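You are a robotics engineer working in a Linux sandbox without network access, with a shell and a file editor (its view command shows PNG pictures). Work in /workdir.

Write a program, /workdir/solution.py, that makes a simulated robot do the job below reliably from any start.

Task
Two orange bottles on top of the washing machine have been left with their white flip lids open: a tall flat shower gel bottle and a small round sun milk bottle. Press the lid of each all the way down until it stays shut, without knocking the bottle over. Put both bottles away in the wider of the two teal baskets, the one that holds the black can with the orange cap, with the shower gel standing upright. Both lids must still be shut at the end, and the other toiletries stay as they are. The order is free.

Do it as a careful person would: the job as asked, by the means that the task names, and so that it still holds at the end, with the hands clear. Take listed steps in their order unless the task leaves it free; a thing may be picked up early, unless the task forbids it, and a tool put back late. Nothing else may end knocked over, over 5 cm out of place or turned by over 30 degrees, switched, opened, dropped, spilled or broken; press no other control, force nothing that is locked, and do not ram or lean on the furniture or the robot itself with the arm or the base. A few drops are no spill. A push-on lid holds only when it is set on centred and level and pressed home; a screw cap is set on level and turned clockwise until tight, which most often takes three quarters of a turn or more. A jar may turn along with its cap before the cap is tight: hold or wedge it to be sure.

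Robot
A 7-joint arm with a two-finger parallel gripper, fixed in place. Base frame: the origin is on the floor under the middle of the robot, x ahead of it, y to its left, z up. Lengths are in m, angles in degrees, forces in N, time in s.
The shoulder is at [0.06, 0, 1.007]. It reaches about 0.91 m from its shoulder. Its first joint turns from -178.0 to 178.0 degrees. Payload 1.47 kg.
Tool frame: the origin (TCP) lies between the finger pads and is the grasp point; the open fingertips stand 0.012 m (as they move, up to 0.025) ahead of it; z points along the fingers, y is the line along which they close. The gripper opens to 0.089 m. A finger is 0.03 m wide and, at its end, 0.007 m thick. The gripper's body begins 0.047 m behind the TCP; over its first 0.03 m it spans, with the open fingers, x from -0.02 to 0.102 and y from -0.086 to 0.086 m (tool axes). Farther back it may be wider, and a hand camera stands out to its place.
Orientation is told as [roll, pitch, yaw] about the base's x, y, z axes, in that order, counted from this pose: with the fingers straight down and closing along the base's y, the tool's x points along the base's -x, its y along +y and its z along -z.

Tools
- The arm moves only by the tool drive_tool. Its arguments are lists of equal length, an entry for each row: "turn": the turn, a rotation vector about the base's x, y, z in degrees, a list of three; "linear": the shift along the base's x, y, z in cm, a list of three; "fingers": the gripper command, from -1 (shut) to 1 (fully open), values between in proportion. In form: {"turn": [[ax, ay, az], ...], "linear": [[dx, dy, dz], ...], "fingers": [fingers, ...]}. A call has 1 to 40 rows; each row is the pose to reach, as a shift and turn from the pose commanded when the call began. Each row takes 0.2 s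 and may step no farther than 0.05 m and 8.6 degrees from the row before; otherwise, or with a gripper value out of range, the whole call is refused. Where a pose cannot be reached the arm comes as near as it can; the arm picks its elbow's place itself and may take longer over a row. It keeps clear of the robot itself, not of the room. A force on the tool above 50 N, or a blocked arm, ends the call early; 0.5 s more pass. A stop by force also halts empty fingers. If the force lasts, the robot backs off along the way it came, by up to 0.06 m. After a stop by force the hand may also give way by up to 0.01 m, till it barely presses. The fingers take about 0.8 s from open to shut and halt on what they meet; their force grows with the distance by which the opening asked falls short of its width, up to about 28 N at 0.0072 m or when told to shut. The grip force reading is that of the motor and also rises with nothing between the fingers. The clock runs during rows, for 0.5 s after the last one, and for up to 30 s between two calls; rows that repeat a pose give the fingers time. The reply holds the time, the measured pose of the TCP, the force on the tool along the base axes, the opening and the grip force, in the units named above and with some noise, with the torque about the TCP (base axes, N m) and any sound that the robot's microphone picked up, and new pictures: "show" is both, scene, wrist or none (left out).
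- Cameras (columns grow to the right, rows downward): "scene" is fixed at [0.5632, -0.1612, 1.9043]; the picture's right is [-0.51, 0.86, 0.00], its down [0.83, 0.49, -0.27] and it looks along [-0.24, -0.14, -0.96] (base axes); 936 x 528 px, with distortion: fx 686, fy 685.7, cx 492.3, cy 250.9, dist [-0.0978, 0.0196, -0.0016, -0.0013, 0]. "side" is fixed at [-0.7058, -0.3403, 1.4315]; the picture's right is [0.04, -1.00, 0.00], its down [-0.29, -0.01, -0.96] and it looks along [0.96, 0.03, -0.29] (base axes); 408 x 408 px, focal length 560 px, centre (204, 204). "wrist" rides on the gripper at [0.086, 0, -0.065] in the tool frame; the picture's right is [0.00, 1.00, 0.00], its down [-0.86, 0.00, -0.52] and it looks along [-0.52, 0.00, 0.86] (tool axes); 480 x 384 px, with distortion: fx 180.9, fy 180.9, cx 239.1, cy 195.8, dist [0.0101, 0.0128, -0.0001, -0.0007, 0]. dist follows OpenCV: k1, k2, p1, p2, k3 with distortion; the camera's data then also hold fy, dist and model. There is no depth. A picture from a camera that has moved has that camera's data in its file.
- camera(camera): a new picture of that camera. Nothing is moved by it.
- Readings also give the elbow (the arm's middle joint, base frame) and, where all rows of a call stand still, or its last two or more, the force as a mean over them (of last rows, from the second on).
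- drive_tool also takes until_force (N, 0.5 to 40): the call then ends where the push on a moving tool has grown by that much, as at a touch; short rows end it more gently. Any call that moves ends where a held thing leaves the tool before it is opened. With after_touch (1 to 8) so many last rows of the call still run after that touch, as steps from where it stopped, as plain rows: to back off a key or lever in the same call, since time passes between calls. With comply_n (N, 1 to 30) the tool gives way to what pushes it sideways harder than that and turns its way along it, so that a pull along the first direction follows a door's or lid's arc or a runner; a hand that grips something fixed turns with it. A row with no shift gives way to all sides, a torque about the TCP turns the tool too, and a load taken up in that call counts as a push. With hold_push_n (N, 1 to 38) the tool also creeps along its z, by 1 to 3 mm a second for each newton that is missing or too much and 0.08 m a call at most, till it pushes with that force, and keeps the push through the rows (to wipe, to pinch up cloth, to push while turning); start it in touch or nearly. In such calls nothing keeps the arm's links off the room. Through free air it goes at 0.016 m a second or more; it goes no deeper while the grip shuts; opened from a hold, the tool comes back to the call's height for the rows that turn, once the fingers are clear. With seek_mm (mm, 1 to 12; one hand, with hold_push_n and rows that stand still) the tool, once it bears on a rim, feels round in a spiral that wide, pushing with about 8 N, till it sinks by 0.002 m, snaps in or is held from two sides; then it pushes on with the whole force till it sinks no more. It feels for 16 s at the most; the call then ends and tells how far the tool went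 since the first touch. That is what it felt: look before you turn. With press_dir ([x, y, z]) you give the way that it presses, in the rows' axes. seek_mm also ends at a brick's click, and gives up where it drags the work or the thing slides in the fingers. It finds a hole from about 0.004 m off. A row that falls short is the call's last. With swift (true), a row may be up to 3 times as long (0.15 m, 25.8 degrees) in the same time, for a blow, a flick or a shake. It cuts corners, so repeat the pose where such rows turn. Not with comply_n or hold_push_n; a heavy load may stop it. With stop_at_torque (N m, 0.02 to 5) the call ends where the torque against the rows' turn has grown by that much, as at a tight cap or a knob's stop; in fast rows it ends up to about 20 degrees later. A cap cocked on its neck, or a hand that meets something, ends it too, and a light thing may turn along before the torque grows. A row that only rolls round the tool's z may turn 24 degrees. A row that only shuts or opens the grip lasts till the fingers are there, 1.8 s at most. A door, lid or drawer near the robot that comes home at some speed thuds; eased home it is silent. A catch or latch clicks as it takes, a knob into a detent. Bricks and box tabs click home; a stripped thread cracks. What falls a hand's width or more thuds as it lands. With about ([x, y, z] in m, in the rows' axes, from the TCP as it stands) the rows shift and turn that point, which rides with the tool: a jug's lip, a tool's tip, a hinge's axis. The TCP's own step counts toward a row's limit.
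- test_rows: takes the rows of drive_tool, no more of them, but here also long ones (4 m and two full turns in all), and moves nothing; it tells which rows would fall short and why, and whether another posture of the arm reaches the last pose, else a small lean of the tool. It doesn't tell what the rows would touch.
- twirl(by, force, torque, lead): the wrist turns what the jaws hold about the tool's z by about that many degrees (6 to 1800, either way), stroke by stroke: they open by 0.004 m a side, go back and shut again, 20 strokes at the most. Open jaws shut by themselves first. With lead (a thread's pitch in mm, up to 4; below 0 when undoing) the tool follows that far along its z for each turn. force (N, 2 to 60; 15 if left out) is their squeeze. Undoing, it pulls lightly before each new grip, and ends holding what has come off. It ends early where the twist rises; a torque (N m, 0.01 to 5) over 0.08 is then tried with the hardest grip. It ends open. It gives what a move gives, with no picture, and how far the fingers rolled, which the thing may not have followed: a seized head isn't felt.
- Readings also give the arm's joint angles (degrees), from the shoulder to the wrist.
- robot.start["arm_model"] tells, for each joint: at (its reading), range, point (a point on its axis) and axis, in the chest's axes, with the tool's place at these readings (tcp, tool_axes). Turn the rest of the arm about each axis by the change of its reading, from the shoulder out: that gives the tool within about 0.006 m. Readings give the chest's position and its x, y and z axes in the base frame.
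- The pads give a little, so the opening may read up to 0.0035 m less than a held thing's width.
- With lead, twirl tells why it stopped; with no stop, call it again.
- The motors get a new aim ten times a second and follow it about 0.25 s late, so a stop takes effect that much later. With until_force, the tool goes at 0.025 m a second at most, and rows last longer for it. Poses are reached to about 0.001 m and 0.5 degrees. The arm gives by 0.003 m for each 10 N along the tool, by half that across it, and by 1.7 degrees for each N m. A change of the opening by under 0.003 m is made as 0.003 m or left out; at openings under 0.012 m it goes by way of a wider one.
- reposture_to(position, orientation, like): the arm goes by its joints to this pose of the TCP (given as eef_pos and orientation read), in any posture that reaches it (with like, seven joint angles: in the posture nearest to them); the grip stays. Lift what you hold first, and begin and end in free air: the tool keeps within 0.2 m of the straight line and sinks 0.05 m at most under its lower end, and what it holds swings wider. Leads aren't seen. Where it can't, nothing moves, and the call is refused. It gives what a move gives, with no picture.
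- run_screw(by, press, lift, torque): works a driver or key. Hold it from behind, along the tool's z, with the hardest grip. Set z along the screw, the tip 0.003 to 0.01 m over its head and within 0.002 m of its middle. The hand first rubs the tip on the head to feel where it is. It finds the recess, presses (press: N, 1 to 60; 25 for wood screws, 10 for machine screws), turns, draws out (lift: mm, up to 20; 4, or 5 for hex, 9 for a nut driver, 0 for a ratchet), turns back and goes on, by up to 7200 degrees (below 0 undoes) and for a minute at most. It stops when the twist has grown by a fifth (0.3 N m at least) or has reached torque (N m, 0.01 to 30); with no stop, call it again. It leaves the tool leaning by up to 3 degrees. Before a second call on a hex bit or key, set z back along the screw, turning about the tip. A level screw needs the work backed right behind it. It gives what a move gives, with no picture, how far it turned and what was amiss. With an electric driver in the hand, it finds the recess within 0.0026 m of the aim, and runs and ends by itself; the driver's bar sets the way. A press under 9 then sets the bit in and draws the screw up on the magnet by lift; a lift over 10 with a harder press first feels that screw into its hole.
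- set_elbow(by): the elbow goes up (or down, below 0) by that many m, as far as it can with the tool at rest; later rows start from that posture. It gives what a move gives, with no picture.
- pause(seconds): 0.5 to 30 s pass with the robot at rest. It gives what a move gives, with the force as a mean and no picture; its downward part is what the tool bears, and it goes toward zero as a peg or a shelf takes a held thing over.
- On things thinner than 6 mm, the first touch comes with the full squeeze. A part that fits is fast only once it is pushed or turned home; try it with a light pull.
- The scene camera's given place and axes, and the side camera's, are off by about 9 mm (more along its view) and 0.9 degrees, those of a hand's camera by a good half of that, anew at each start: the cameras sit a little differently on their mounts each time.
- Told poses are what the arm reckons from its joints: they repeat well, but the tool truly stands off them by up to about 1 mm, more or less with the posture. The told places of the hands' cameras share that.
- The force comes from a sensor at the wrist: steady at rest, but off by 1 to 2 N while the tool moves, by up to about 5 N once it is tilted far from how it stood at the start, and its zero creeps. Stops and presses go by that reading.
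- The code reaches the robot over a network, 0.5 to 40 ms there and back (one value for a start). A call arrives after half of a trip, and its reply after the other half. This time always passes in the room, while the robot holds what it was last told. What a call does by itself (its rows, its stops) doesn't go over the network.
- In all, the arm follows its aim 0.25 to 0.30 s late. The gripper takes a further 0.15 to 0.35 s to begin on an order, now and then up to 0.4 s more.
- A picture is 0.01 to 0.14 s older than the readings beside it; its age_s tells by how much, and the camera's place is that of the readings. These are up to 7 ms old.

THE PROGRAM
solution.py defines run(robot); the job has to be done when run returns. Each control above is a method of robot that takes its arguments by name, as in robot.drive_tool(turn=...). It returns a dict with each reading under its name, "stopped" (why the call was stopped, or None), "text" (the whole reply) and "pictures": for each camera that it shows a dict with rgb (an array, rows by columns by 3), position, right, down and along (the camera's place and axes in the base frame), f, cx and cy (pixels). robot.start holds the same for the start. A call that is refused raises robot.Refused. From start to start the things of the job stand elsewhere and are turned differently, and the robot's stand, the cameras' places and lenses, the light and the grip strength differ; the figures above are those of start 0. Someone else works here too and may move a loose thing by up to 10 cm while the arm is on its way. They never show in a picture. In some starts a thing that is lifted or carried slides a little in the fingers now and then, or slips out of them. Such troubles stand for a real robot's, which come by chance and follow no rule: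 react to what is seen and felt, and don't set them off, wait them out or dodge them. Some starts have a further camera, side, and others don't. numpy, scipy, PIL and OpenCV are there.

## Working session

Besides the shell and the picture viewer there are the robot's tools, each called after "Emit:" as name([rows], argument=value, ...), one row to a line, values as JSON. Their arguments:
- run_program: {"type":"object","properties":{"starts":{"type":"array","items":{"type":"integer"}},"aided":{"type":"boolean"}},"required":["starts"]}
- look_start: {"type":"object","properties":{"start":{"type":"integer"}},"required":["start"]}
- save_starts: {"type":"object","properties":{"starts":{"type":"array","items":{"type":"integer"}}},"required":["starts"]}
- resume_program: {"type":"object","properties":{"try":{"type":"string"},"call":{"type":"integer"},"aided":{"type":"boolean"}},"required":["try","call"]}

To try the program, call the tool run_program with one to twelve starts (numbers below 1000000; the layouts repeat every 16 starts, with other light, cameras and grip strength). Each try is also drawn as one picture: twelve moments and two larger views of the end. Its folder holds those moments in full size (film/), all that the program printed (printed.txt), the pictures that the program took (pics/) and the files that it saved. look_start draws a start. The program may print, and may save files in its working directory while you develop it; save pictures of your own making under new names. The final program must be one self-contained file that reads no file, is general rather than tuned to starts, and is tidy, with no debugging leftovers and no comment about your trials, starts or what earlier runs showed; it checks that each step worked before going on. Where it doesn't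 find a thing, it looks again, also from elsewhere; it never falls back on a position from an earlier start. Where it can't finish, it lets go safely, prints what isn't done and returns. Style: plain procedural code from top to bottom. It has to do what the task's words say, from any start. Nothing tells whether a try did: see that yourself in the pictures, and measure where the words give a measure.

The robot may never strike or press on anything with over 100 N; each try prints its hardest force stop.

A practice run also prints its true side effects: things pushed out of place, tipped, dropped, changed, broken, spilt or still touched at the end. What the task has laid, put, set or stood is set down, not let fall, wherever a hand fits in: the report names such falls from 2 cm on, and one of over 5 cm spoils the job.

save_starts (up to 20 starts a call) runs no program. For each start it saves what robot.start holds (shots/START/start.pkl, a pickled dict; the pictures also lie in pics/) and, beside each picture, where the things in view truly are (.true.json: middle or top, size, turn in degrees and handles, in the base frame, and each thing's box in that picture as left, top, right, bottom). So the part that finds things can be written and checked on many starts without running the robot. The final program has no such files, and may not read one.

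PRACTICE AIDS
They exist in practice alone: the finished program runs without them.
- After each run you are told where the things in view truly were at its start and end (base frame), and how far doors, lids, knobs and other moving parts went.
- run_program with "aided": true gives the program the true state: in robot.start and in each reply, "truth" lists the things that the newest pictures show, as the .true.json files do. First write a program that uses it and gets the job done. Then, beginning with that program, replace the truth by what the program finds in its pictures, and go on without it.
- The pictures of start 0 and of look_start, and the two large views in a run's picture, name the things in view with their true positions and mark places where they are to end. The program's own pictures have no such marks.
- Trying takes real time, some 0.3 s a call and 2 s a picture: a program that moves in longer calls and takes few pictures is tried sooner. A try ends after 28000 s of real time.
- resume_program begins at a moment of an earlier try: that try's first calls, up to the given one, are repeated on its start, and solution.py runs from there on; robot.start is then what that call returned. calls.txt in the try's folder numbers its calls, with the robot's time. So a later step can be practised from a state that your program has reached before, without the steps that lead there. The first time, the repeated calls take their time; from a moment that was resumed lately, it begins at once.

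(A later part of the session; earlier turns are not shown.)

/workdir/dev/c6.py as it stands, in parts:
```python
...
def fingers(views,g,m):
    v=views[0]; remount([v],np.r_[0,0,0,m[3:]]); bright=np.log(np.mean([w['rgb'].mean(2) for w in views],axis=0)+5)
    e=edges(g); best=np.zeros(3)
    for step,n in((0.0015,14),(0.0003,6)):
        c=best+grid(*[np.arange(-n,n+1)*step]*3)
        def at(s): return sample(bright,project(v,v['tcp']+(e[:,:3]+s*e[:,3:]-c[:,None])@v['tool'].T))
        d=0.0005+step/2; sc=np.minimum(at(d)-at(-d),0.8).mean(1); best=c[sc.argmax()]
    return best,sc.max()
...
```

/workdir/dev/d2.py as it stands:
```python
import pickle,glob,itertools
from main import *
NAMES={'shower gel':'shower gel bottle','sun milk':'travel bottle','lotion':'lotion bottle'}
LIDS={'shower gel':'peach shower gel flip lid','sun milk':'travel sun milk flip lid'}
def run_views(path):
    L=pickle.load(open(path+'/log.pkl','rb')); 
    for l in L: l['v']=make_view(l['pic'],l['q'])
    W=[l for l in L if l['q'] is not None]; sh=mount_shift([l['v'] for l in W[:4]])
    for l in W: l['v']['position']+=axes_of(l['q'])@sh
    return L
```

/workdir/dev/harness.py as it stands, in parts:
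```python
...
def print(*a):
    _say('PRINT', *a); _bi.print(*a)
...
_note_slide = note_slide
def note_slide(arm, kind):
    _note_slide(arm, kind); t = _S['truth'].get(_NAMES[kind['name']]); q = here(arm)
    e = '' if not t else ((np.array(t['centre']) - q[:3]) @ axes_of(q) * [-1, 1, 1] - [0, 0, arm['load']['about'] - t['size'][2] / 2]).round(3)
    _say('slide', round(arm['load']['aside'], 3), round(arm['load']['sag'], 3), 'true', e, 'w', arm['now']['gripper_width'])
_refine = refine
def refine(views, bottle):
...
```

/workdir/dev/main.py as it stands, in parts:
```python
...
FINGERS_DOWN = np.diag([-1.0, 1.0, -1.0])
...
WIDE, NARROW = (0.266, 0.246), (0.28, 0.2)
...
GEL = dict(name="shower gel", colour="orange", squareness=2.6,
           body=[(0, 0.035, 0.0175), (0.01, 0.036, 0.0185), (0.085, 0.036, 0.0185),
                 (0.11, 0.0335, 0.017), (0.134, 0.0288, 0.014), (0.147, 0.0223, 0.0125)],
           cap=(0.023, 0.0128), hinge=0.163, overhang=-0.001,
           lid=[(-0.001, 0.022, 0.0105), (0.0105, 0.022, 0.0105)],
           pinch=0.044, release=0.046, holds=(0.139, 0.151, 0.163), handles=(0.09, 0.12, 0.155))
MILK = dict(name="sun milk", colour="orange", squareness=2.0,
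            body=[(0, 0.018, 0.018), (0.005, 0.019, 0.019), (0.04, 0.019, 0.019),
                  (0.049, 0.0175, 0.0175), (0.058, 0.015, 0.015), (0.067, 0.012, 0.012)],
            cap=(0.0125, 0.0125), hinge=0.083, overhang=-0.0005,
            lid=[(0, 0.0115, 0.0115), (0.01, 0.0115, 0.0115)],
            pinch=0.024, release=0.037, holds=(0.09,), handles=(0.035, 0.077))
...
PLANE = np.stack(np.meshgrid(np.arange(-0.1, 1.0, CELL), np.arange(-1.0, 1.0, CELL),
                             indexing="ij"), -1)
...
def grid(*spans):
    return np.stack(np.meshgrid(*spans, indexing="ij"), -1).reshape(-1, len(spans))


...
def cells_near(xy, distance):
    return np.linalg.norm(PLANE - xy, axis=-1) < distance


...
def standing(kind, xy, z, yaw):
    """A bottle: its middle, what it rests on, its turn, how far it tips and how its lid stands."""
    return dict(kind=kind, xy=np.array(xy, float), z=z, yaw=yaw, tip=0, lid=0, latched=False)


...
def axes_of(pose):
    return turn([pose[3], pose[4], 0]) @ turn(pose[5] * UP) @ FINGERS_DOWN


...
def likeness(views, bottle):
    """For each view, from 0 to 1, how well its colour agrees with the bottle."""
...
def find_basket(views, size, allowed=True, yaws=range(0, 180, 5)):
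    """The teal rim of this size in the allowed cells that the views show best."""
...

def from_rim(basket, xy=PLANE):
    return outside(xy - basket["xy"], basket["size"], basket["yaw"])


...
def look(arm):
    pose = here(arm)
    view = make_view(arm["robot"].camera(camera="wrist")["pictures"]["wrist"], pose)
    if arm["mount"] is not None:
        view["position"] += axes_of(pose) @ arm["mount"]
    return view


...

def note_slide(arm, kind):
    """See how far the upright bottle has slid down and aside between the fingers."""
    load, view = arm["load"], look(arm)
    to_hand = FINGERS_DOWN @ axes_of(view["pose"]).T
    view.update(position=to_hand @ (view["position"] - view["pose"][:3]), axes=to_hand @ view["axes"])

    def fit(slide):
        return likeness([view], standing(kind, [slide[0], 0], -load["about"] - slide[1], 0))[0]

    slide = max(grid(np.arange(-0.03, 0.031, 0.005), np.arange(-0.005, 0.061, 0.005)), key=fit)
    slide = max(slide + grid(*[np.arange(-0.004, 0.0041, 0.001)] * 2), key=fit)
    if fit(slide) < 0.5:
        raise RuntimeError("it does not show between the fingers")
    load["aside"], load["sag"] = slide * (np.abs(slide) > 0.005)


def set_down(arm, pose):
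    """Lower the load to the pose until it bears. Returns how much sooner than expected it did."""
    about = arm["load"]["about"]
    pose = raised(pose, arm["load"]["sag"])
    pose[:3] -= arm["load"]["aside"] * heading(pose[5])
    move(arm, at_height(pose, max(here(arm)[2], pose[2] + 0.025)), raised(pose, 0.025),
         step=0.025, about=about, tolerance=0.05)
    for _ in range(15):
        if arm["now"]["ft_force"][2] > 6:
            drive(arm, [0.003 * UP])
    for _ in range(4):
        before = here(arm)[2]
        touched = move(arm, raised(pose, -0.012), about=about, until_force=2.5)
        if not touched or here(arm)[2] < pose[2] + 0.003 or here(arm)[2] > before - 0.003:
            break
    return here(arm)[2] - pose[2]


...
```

View /tmp/o.png

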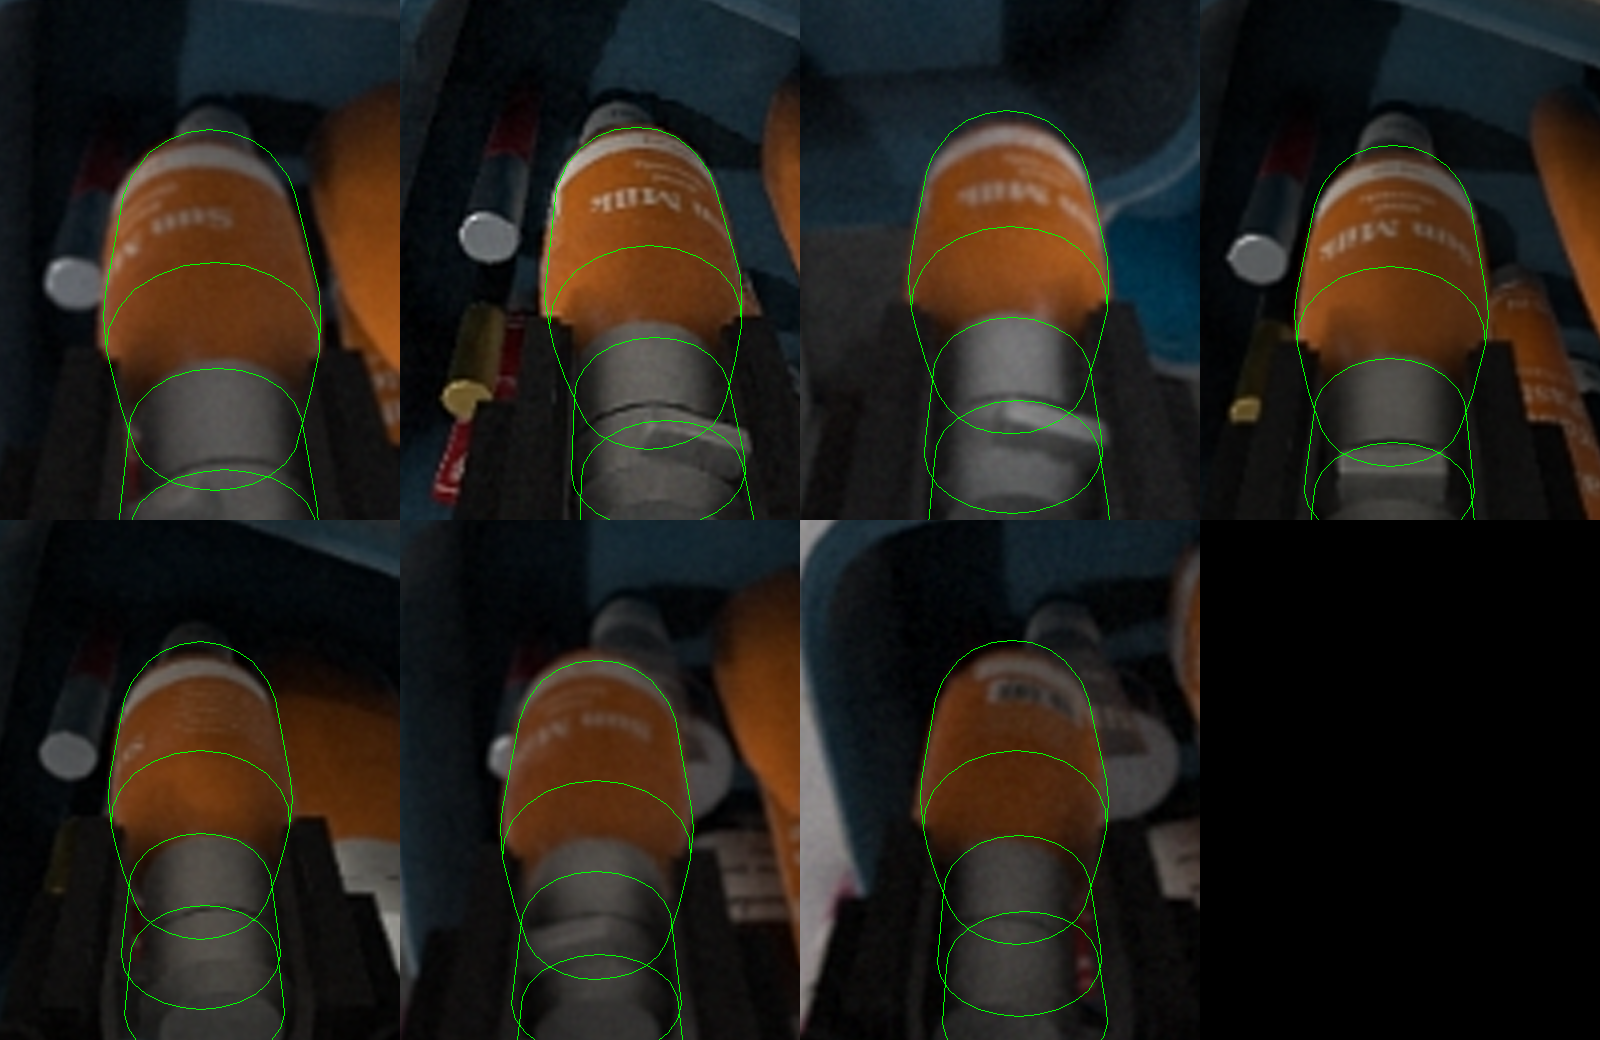

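```bash
cd /workdir/dev; cat > c30.py <<'EOF'
from d2 import *; import main as m
for p in sorted(glob.glob('../runs/009*')+glob.glob('../runs/010*')):
    L=run_views(p)
    for l in L:
        if l['by'][-2:]==['put_away','look']:
            q=l['q']; k=min((GEL,MILK),key=lambda k:np.linalg.norm(np.array(l['truth'].get(NAMES[k['name']],{'centre':[9,9,9]})['centre'])-q[:3])); t=l['truth'][NAMES[k['name']]]
            hold=k['holds'][0]
            view=dict(l['v']); to_hand = FINGERS_DOWN @ axes_of(view["pose"]).T
            view.update(position=to_hand @ (view["position"] - view["pose"][:3]), axes=to_hand @ view["axes"])
            e=((np.array(t['centre'])-q[:3])@axes_of(q)*[-1,1,1]-[0,0,hold-t['size'][2]/2])
            G=grid(np.arange(-0.03,0.031,0.002),np.arange(-0.004,0.061,0.002))
            F=np.array([likeness([view],standing(k,[a,0],-hold-s,0))[0] for a,s in G])
            out=[ (G[(F-w*np.abs(G[:,0])).argmax()]*1000).round() for w in (0,1,2,4,100)]
            print(p[-7:],k['name'][:6],'true',(e[[0,2]]*1000).round(),*out,F.max().round(2),F[np.abs(G).sum(1).argmin()].round(2))
EOF
python c30.py
```

```text
_start2 shower true [ 0. -1.] [0. 2.] [0. 2.] [0. 2.] [0. 2.] [0. 2.] 0.93 0.91
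_start2 sun mi true [ 1. -0.] [2. 4.] [2. 4.] [2. 4.] [0. 2.] [0. 2.] 0.91 0.88
start11 shower true [ 0. 23.] [ 2. 28.] [ 2. 28.] [ 0. 26.] [ 0. 26.] [ 0. 26.] 0.92 0.66
start11 sun mi true [-2. -0.] [ 4. 10.] [0. 4.] [0. 4.] [0. 4.] [0. 4.] 0.92 0.87
start13 shower true [-1. -0.] [0. 2.] [0. 2.] [0. 2.] [0. 2.] [0. 2.] 0.92 0.91
start13 sun mi true [ 0. -1.] [ 6. 10.] [ 6. 10.] [2. 4.] [0. 2.] [0. 2.] 0.92 0.89
start15 shower true [-20.  51.] [-28.  38.] [-26.  42.] [-26.  42.] [-24.  48.] [ 0. 60.] 0.88 0.19
start16 shower true [1. 7.] [-2.  6.] [-2.  6.] [0. 8.] [0. 8.] [0. 8.] 0.93 0.88
start16 sun mi true [ 0. -1.] [2. 4.] [0. 2.] [0. 2.] [0. 2.] [0. 2.] 0.9 0.89
start17 shower true [0. 1.] [0. 4.] [0. 4.] [0. 4.] [0. 4.] [0. 4.] 0.92 0.91
start17 sun mi true [ 2. -1.] [ 8. 10.] [ 8. 10.] [0. 0.] [0. 0.] [0. 0.] 0.87 0.86
_start5 shower true [0. 2.] [0. 4.] [0. 4.] [0. 4.] [0. 4.] [0. 4.] 0.92 0.89
_start8 shower true [-1.  0.] [-4.  0.] [-4.  0.] [0. 4.] [0. 4.] [0. 4.] 0.93 0.9
_start8 sun mi true [1. 7.] [ 4. 14.] [ 2. 12.] [0. 8.] [0. 8.] [0. 8.] 0.93 0.82
_start9 shower true [-0. -1.] [ 8. 10.] [0. 2.] [0. 2.] [0. 2.] [0. 2.] 0.92 0.91
_start9 sun mi true [ 1. -1.] [2. 2.] [2. 2.] [0. 0.] [0. 0.] [0. 0.] 0.89 0.89
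```

```bash
cd /workdir/dev; python - <<'EOF'
s=open('main.py').read()
old=s[s.index('def note_slide'):s.index('def set_down')]
new='''def note_slide(arm, kind):
    """See how far the upright bottle has slid down and aside in the fingers. Returns the view."""
    load, view = arm["load"], look(arm)
    to_hand = FINGERS_DOWN @ axes_of(view["pose"]).T
    in_hand = dict(view, position=to_hand @ (view["position"] - view["pose"][:3]),
                   axes=to_hand @ view["axes"])

    def fit(slide):
        bottle = standing(kind, [slide[0], 0], -load["about"] - slide[1] - 0.002, 0)
        return likeness([in_hand], bottle)[0] - 4 * abs(slide[0])

    slide = max(grid(np.arange(-6, 7) * 0.005, np.arange(-1, 13) * 0.005), key=fit)
    slide = max(slide + grid(*[np.arange(-4, 5) * 0.001] * 2), key=fit)
    if fit(slide) < 0.45:
        raise RuntimeError("it does not show between the fingers")
    load["aside"], load["sag"] = slide * (np.abs(slide) > 0.004)
    return view


'''
s=s.replace(old,new)
s=s.replace('''    note_slide(arm, kind)
    if set_down(arm, goal) > 0.015:
        note_slide(arm, kind)
''','''    if basket_moved(note_slide(arm, kind), scene["wide"]):
        raise RuntimeError("the basket no longer stands where it was seen")
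    if set_down(arm, goal) > 0.015:
        note_slide(arm, kind)
''')
s=s.replace('''def from_rim(basket, xy=PLANE):''','''def basket_moved(view, basket):
    known, best = [find_basket([view], WIDE, cells_near(basket["xy"], distance), [basket["yaw"]])
                   for distance in (0.008, 0.13)]
    return best["score"] > 0.3 and known["score"] < 0.6 * best["score"]


def from_rim(basket, xy=PLANE):''')
open('main.py','w').write(s)
h=open('harness.py').read()
h=h.replace("    _note_slide(arm, kind); t =","    v = _note_slide(arm, kind); t =").replace("arm['now']['gripper_width'])\n_refine","arm['now']['gripper_width']); return v\n_refine")
open('harness.py','w').write(h)
EOF
cat main.py harness.py > ../solution.py; python -c "import ast;ast.parse(open('../solution.py').read())"
```

```text
(no output)
```

Emit:
run_program(starts=[5,15], aided=true)

```text
start 5: the program ran to its end; ended at 576 s after 387 calls; force stops 0; side effects: none; picture: runs/011_start5/film.png
truly, at the start (base frame, m): peach shower gel flip lid middle [0.318, -0.497, 1.024], turned to 100.0 degrees (shut 0.0, open 150.0); travel sun milk flip lid middle [0.399, -0.589, 0.944], turned to 100.0 degrees (shut 0.0, open 150.0); shower gel bottle middle [0.32, -0.478, 0.931], turned 174.0 degrees; big teal basket top [0.558, -0.225, 0.856], turned -176.0 degrees; travel bottle middle [0.411, -0.605, 0.891], turned 37.0 degrees; rose body lotion pump middle [0.395, -0.37, 1.037], slid to -0.0 (shut 0.0, open 0.012); mascara cap middle [0.468, -0.204, 0.949], turned -177.0 degrees; mascara cap middle [0.487, -0.271, 0.949], turned -175.0 degrees; cedar shower gel flip lid middle [0.586, -0.301, 1.025], turned to -0.0 degrees (shut 0.0, open 150.0); mascara tube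 middle [0.468, -0.204, 0.896], turned -177.0 degrees; clay mask tube middle [0.51, -0.192, 0.918], turned 180.0 degrees; mascara tube middle [0.487, -0.271, 0.896], turned -175.0 degrees; lotion bottle middle [0.401, -0.372, 0.929], turned -110.0 degrees; hair wax jar lid middle [0.532, -0.246, 0.899], turned 117.0 degrees; toner bottle cap middle [0.646, -0.177, 0.975], turned 121.0 degrees; face scrub tube middle [0.513, -0.311, 0.918], turned -176.0 degrees
truly, at the end (base frame, m): peach shower gel flip lid middle [0.579, -0.185, 1.025], turned to -0.0 degrees (shut 0.0, open 150.0); travel sun milk flip lid middle [0.366, -0.535, 0.945], turned to 96.3 degrees (shut 0.0, open 150.0); shower gel bottle middle [0.579, -0.185, 0.937], turned -78.0 degrees; big teal basket top [0.558, -0.225, 0.856], turned -176.0 degrees; travel bottle middle [0.377, -0.52, 0.891], turned 143.0 degrees; cedar shower gel flip lid middle [0.586, -0.301, 1.025], turned to -0.0 degrees (shut 0.0, open 150.0); toner bottle cap middle [0.646, -0.177, 0.975], turned 121.0 degrees; deodorant can cap middle [0.654, -0.298, 0.992], turned 160.0 degrees; mascara cap middle [0.468, -0.204, 0.949], turned -177.0 degrees; mascara cap middle [0.487, -0.271, 0.949], turned -175.0 degrees; toothpaste tube middle [0.599, -0.252, 0.931], turned -170.0 degrees; shower gel bottle middle [0.586, -0.302, 0.937], turned -179.0 degrees; toner bottle middle [0.646, -0.177, 0.919], turned 121.0 degrees; clay mask tube middle [0.51, -0.192, 0.918], turned 180.0 degrees; storage basket middle [0.558, -0.225, 0.912], turned -176.0 degrees; hair wax jar lid middle [0.532, -0.246, 0.899], turned 117.0 degrees
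truly, parts that move: peach shower gel flip lid turns from 0 (shut) to 150 (open) degrees: 100 at the start, -0 to 100 on the way, -0 at the end; travel sun milk flip lid turns from 0 (shut) to 150 (open) degrees: 100 at the start, 6.3 to 100 on the way, 96.3 at the end; rose body lotion pump slides from 0 (shut) to 12 (open) mm: -0 at the start, -0 to -0 on the way, -0 at the end; cedar shower gel flip lid turns from 0 (shut) to 150 (open) degrees: -0 at the start, -0 to -0 on the way, -0 at the end; programme dial turns from 0 (shut) to 315 (open) degrees: 0 at the start, 0 to 0 on the way, 0 at the end; cedar shower gel flip lid turns from 0 (shut) to 150 (open) degrees: -0 at the start, -0 to -0 on the way, -0 at the end; cedar shower gel flip lid turns from 0 (shut) to 150 (open) degrees: -0 at the start, -0 to -0 on the way, -0 at the end; washer power button slides from 0 (shut) to 3 (open) mm: -0 at the start, -0 to -0 on the way, -0 at the end
Trouble with the sun milk: it slipped out of the fingers.
Trouble with the sun milk: there is no room to swing its lid.
Trouble with the sun milk: there is no room to swing its lid.
Trouble with the sun milk: there is no room to swing its lid.
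Trouble with the sun milk: there is no room to swing its lid.
Trouble with the sun milk: there is no room to swing its lid.
Trouble with the sun milk: there is no room to swing its lid.
Trouble with the sun milk: there is no room to swing its lid.
Not done: the sun milk is not shut and put away.

start 15: the program ran to its end; ended at 568 s after 357 calls; force stops 0; side effects: none; picture: runs/011_start15/film.png
truly, at the start (base frame, m): peach shower gel flip lid middle [0.348, -0.458, 1.024], turned to 100.0 degrees (shut 0.0, open 150.0); travel sun milk flip lid middle [0.358, -0.553, 0.944], turned to 100.0 degrees (shut 0.0, open 150.0); shower gel bottle middle [0.331, -0.448, 0.931], turned -121.0 degrees; big teal basket top [0.52, -0.169, 0.856], turned -176.0 degrees; travel bottle middle [0.352, -0.534, 0.891], turned -162.0 degrees; rose body lotion pump middle [0.357, -0.314, 1.037], slid to -0.0 (shut 0.0, open 0.012); lotion bottle middle [0.363, -0.316, 0.929], turned -110.0 degrees
truly, at the end (base frame, m): peach shower gel flip lid middle [0.544, -0.128, 1.025], turned to -0.0 degrees (shut 0.0, open 150.0); travel sun milk flip lid middle [0.414, -0.341, 0.863], turned to 0.0 degrees (shut 0.0, open 150.0); shower gel bottle middle [0.544, -0.128, 0.937], turned 146.0 degrees; travel bottle middle [0.373, -0.366, 0.867], turned -58.0 degrees; cedar shower gel flip lid middle [0.548, -0.245, 1.025], turned to -0.0 degrees (shut 0.0, open 150.0); toner bottle cap middle [0.608, -0.121, 0.975], turned 121.0 degrees; deodorant can cap middle [0.616, -0.242, 0.992], turned 160.0 degrees; mascara cap middle [0.43, -0.148, 0.949], turned -177.0 degrees; mascara cap middle [0.449, -0.215, 0.949], turned -175.0 degrees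; toothpaste tube middle [0.56, -0.196, 0.931], turned -170.0 degrees; shower gel bottle middle [0.548, -0.246, 0.937], turned -179.0 degrees; toner bottle middle [0.608, -0.121, 0.919], turned 121.0 degrees; clay mask tube middle [0.472, -0.136, 0.918], turned 180.0 degrees; storage basket middle [0.52, -0.169, 0.912], turned -176.0 degrees; hair wax jar lid middle [0.494, -0.19, 0.899], turned 117.0 degrees; deodorant can middle [0.616, -0.242, 0.927], turned 160.0 degrees
truly, parts that move: peach shower gel flip lid turns from 0 (shut) to 150 (open) degrees: 100 at the start, -0 to 100 on the way, -0 at the end; travel sun milk flip lid turns from 0 (shut) to 150 (open) degrees: 100 at the start, -0 to 100 on the way, 0 at the end; rose body lotion pump slides from 0 (shut) to 12 (open) mm: -0 at the start, -0 to -0 on the way, -0 at the end; cedar shower gel flip lid turns from 0 (shut) to 150 (open) degrees: -0 at the start, -0 to -0 on the way, -0 at the end; cedar shower gel flip lid turns from 0 (shut) to 150 (open) degrees: -0 at the start, -0 to -0 on the way, -0 at the end; cedar shower gel flip lid turns from 0 (shut) to 150 (open) degrees: -0 at the start, -0 to -0 on the way, -0 at the end; volume conditioner flip lid turns from 0 (shut) to 150 (open) degrees: -0 at the start, -0 to -0 on the way, -0 at the end; extra rinse button slides from 0 (shut) to 3 (open) mm: -0 at the start, -0 to -0 on the way, -0 at the end
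Trouble with the shower gel: the arm fell short of its aim.
Trouble with the shower gel: it slid too far in the fingers.
Trouble with the sun milk: the arm fell short of its aim.
Trouble with the sun milk: it slipped out of the fingers.
Trouble with the sun milk: it has fallen over where the hand cannot take it.
Trouble with the sun milk: it has fallen over where the hand cannot take it.
Trouble with the sun milk: it has fallen over where the hand cannot take it.
Trouble with the sun milk: it has fallen over where the hand cannot take it.
Trouble with the sun milk: it has fallen over where the hand cannot take it.
Trouble with the sun milk: it has fallen over where the hand cannot take it.
Not done: the sun milk is not shut and put away.
```

```bash
cd /workdir/runs; cut -c1-230 011_start5/out.txt | head -120
```

```text
  12.6    call reposture_to  [] [0.5541, -0.0931, 1.1403] [0.3, -0.7, 0.0] 0.0889 [-11.1, 7.1, 0.5, 79.9, 0.0, 92.9, 12.4]
  16.7  < mount_shift [0.003, 0.002, -0.008] cpu 0.4
  16.7  survey <basket [ 0.5593 -0.2233] yaw 4 score 0.80>
  16.7  > find_bottle
  32.1     call reposture_to  [] [0.3184, -0.4599, 1.1405] [0.2, -0.2, 0.0] 0.0889 [-59.0, 13.0, -2.1, 72.0, 0.5, 95.0, 39.6]
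  36.6   < recognise <shower gel [ 0.3193 -0.4778] yaw -5 lid 0 tip 0 z 0.85 like 0.83 ERR [-0.7  0.2] yaw -179 tilt 0> cpu 1.1
  36.6   < with_lid <sun milk [ 0.4088 -0.6014] yaw 36 lid 100 tip 0 z 0.85 like 0.83 ERR [-2.2  3.6] yaw -1 tilt 0> cpu 0.3
  53.6   < with_lid <shower gel [ 0.3191 -0.479 ] yaw 176 lid 100 tip 0 z 0.85 like 0.84 ERR [-0.9 -1. ] yaw 2 tilt 0> cpu 0.0
  53.6  < find_bottle <shower gel [ 0.3195 -0.4778] yaw 175 lid 100 tip 0 z 0.85 like 0.88 ERR [-0.5  0.2] yaw 1 tilt 0> cpu 5.1
  53.6  > shut_lid
  53.6   < plan_swing (-10 180) cpu 0.2
  60.5     close <shower gel [ 0.3192 -0.4794] yaw 173 lid 100 tip 0 z 0.85 like 0.93 ERR [-0.8 -1.4] yaw -1 tilt 0> off [-0.3 -1.6]
  66.2   < grip 0.0445 cpu 0.0
  70.2   TRUTH lid peach shower gel flip lid 52.7
  70.2     call drive_tool  [] [0.3196, -0.4789, 1.0428] [2.8, -0.4, 5.3] 0.0445 
  72.2   < grip 0.0637 cpu 0.0
  75.7     close <shower gel [ 0.3196 -0.4781] yaw 172 lid 50 tip 0 z 0.85 like 0.95 ERR [-0.4 -0.1] yaw -2 tilt 0> off [ 0.1 -0.3]
  77.5   < grip 0.0000 cpu 0.0
  80.6   TRUTH lid peach shower gel flip lid 11.4
  82.5   TRUTH lid peach shower gel flip lid 8.6
  82.5   < feel_lid 0.0159 cpu 0.0
  88.2   TRUTH lid peach shower gel flip lid -0.0
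  88.2     call drive_tool  ['heard: click'] [0.32, -0.475, 1.0497] [-1.2, 1.6, 14.7] 0.0 
  89.6   < press_home True cpu 0.0
  91.8   < feel_lid 0.0123 cpu 0.0
  92.7  < shut_lid <shower gel [ 0.3195 -0.4779] yaw 175 lid 0 tip 0 z 0.85 like 0.88 ERR [-0.5  0.1] yaw 1 tilt 0> cpu 0.8
  92.7  > put_away
 103.4   survey <basket [ 0.5593 -0.2233] yaw 4 score 0.81>
 103.4   < plan_spot [0.58, -0.184, 0.995, 0.0, 0.0, 280.908] cpu 1.6
 103.4   way [(320, -478, 1009), (323, -422, 1014), (326, -366, 1014), (330, -311, 1031), (380, -285, 1139), (430, -260, 1152), (480, -235, 1177), (530, -209, 1177), (580, -184, 1117)]
 109.7     close <shower gel [ 0.3206 -0.477 ] yaw 175 lid 0 tip 0 z 0.85 like 0.87 ERR [0.6 1. ] yaw 1 tilt 0> off [1.  0.9]
 113.3   < grip 0.0335 cpu 0.0
 117.6   TRUTH moved shower gel bottle [0.32, -0.477, 0.931] -> [0.363, -0.295, 1.081] -138.0 1
 117.6   slide 0.0 0.0 true [0.001 0.001 0.   ] w 0.0335
 121.7   TRUTH moved shower gel bottle [0.363, -0.295, 1.081] -> [0.58, -0.184, 1.051] -78.0 0
 121.7   slide 0.0 0.008 true [ 0.    -0.001  0.007] w 0.0325
 123.8   TRUTH moved shower gel bottle [0.58, -0.184, 1.051] -> [0.58, -0.185, 0.963] -78.0 0
 125.8   TRUTH moved shower gel bottle [0.58, -0.185, 0.963] -> [0.58, -0.185, 0.937] -78.0 0
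 125.8     call drive_tool stopped in row 1: the force on the tool changed by as much a [] [0.5799, -0.1842, 1.0024] [0.4, -0.3, -2.1] 0.0325 
 125.8   < set_down -0.0006 cpu 0.0
 127.1   < grip 0.0455 cpu 0.0
 128.5  < put_away <shower gel [ 0.58  -0.184] yaw 281 lid 0 tip 0 z 0.856 like 0.88 ERR [1. 1.] yaw -1 tilt 0> cpu 4.6
 128.5  > shut_lid
 129.8     close <shower gel [ 0.5762 -0.1838] yaw 271 lid 0 tip 0 z 0.856 like 0.91 ERR [-2.8  1.2] yaw -11 tilt 0> off [-3.8  0.2]
 131.4   < grip 0.0000 cpu 0.0
 133.6   < feel_lid 0.0124 cpu 0.0
 134.6  < shut_lid <shower gel [ 0.5781 -0.1839] yaw 281 lid 0 tip 0 z 0.856 like 0.88 ERR [-0.9  1.1] yaw -1 tilt 0> cpu 0.3
 134.6  < tidy_bottle True cpu 14.6
 134.6  > find_bottle
 151.7     call reposture_to  [] [0.4088, -0.6017, 1.1403] [0.9, 0.0, 0.1] 0.0884 [-58.8, 34.9, -2.3, 46.5, 1.6, 78.1, 119.3]
 152.9   < recognise <sun milk [ 0.4113 -0.6036] yaw 0 lid 0 tip 0 z 0.85 like 0.78 ERR [0.3 1.4] yaw -37 tilt 0> cpu 0.6
 180.3   < with_lid <sun milk [ 0.4108 -0.6039] yaw 36 lid 100 tip 0 z 0.85 like 0.84 ERR [-0.2  1.1] yaw -1 tilt 0> cpu 0.7
 180.3  < find_bottle <sun milk [ 0.4108 -0.6039] yaw 36 lid 100 tip 0 z 0.85 like 0.84 ERR [-0.2  1.1] yaw -1 tilt 0> cpu 3.4
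 180.3  > shut_lid
 180.3   < plan_swing (-70 0) cpu 0.2
 188.9     close <sun milk [ 0.4121 -0.6051] yaw 36 lid 100 tip 0 z 0.85 like 0.85 ERR [ 1.1 -0.1] yaw -1 tilt 0> off [ 1.3 -1.2]
 196.3   < grip 0.0237 cpu 0.0
 200.2   TRUTH lid travel sun milk flip lid 50.5
 200.2     call drive_tool  [] [0.4003, -0.5874, 0.9637] [2.0, 0.4, 6.0] 0.0237 
 202.8   < grip 0.0445 cpu 0.0
 205.5     close <sun milk [ 0.4138 -0.6049] yaw 36 lid 50 tip 0 z 0.85 like 0.85 ERR [0.8 0.1] yaw -1 tilt 0> off [ 3. -1.]
 207.3   < grip 0.0000 cpu 0.0
 211.0   TRUTH lid travel sun milk flip lid 12.2
 213.0   TRUTH lid travel sun milk flip lid 8.5
 213.0   < feel_lid 0.0135 cpu 0.0
 229.5   TRUTH lid travel sun milk flip lid 8.3
 231.0   < press_home False cpu 0.1
 233.4   < feel_lid 0.0131 cpu 0.0
 234.3  < shut_lid <sun milk [ 0.4123 -0.6044] yaw 36 lid 0 tip 0 z 0.85 like 0.84 ERR [-1.7  2.6] yaw -1 tilt 0> cpu 0.8
 234.3  > put_away
 244.9   survey <basket [ 0.5598 -0.2235] yaw 4 score 0.80>
 244.9   < plan_spot [0.488, -0.148, 0.946, 0.0, 0.0, 270.907] cpu 0.3
 244.9   way [(412, -604, 960), (392, -542, 960), (371, -480, 960), (351, -418, 1054), (330, -356, 1054), (370, -304, 1090), (409, -252, 1090), (449, -200, 1108), (488, -148, 1123)]
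 253.3     close <sun milk [ 0.4138 -0.6071] yaw 36 lid 0 tip 0 z 0.85 like 0.91 ERR [-0.2 -0.1] yaw -1 tilt 0> off [ 1.5 -2.8]
 256.2   TRUTH lid travel sun milk flip lid 7.5
 256.2   < grip 0.0273 cpu 0.0
 260.1   TRUTH lid travel sun milk flip lid 96.3
 260.1   TRUTH moved travel bottle [0.414, -0.606, 0.892] -> [0.377, -0.52, 0.891] 143.0 0
 260.1     call drive_tool stopped in row 18: the held thing left the tool; the command [] [0.3667, -0.4649, 1.01] [0.1, -0.4, 1.1] 0.0 
 260.1   ! put_away RuntimeError('it slipped out of the fingers')
 260.1  PRINT Trouble with the sun milk: it slipped out of the fingers.
 260.1  > let_go
 261.4   < grip 0.0140 cpu 0.0
 262.6  < let_go None cpu 0.0
 262.6  > find_bottle
 277.6   < recognise <sun milk [ 0.3773 -0.518 ] yaw 0 lid 0 tip 0 z 0.85 like 0.68 ERR [0.3 2. ] yaw -143 tilt 0> cpu 1.9
 290.9   < recognise <sun milk [ 0.3774 -0.5186] yaw 0 lid 0 tip 0 z 0.85 like 0.74 ERR [0.4 1.4] yaw -143 tilt 0> cpu 1.8
 290.9   < with_lid <sun milk [ 0.3774 -0.5186] yaw 141 lid 100 tip 0 z 0.85 like 0.74 ERR [0.4 1.4] yaw -2 tilt 0> cpu 0.3
 290.9  < find_bottle <sun milk [ 0.3775 -0.5186] yaw 141 lid 100 tip 0 z 0.85 like 0.80 ERR [0.5 1.4] yaw -2 tilt 0> cpu 5.2
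 290.9  > shut_lid
 290.9   ! plan_swing RuntimeError('there is no room to swing its lid')
 290.9   ! shut_lid RuntimeError('there is no room to swing its lid')
 290.9  PRINT Trouble with the sun milk: there is no room to swing its lid.
 290.9  > let_go
 295.1   < grip 0.0884 cpu 0.0
 296.8  < let_go None cpu 0.0
 296.8  > find_bottle
 308.1   < recognise <sun milk [ 0.3773 -0.5187] yaw 0 lid 0 tip 0 z 0.85 like 0.74 ERR [0.3 1.3] yaw -143 tilt 0> cpu 1.8
 336.8   < with_lid <sun milk [ 0.3771 -0.5189] yaw 144 lid 100 tip 0 z 0.85 like 0.83 ERR [0.1 1.1] yaw 1 tilt 0> cpu 0.8
 336.8  < find_bottle <sun milk [ 0.377  -0.5189] yaw 144 lid 100 tip 0 z 0.85 like 0.83 ERR [0.  1.1] yaw 1 tilt 0> cpu 4.4
 336.8  > shut_lid
 336.8   ! plan_swing RuntimeError('there is no room to swing its lid')
 336.8   ! shut_lid RuntimeError('there is no room to swing its lid')
 336.8  PRINT Trouble with the sun milk: there is no room to swing its lid.
 336.8  > let_go
 339.0   < grip 0.0884 cpu 0.0
 340.1  < let_go None cpu 0.0
 340.1  > find_bottle
 352.9   < recognise <sun milk [ 0.3773 -0.5187] yaw 0 lid 0 tip 0 z 0.85 like 0.73 ERR [0.3 1.3] yaw -143 tilt 0> cpu 1.3
 381.2   < with_lid <sun milk [ 0.377  -0.5189] yaw 144 lid 100 tip 0 z 0.85 like 0.83 ERR [0.  1.1] yaw 1 tilt 0> cpu 0.7
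 381.2  < find_bottle <sun milk [ 0.377  -0.5189] yaw 144 lid 100 tip 0 z 0.85 like 0.83 ERR [0.  1.1] yaw 1 tilt 0> cpu 3.7
 381.2  > shut_lid
 381.2   ! plan_swing RuntimeError('there is no room to swing its lid')
 381.2   ! shut_lid RuntimeError('there is no room to swing its lid')
 381.2  PRINT Trouble with the sun milk: there is no room to swing its lid.
 381.2  > let_go
 383.2   < grip 0.0884 cpu 0.0
 384.4  < let_go None cpu 0.0
 384.4  > find_bottle
 397.2   < recognise <sun milk [ 0.3774 -0.5185] yaw 0 lid 0 tip 0 z 0.85 like 0.73 ERR [0.4 1.5] yaw -143 tilt 0> cpu 1.7
```

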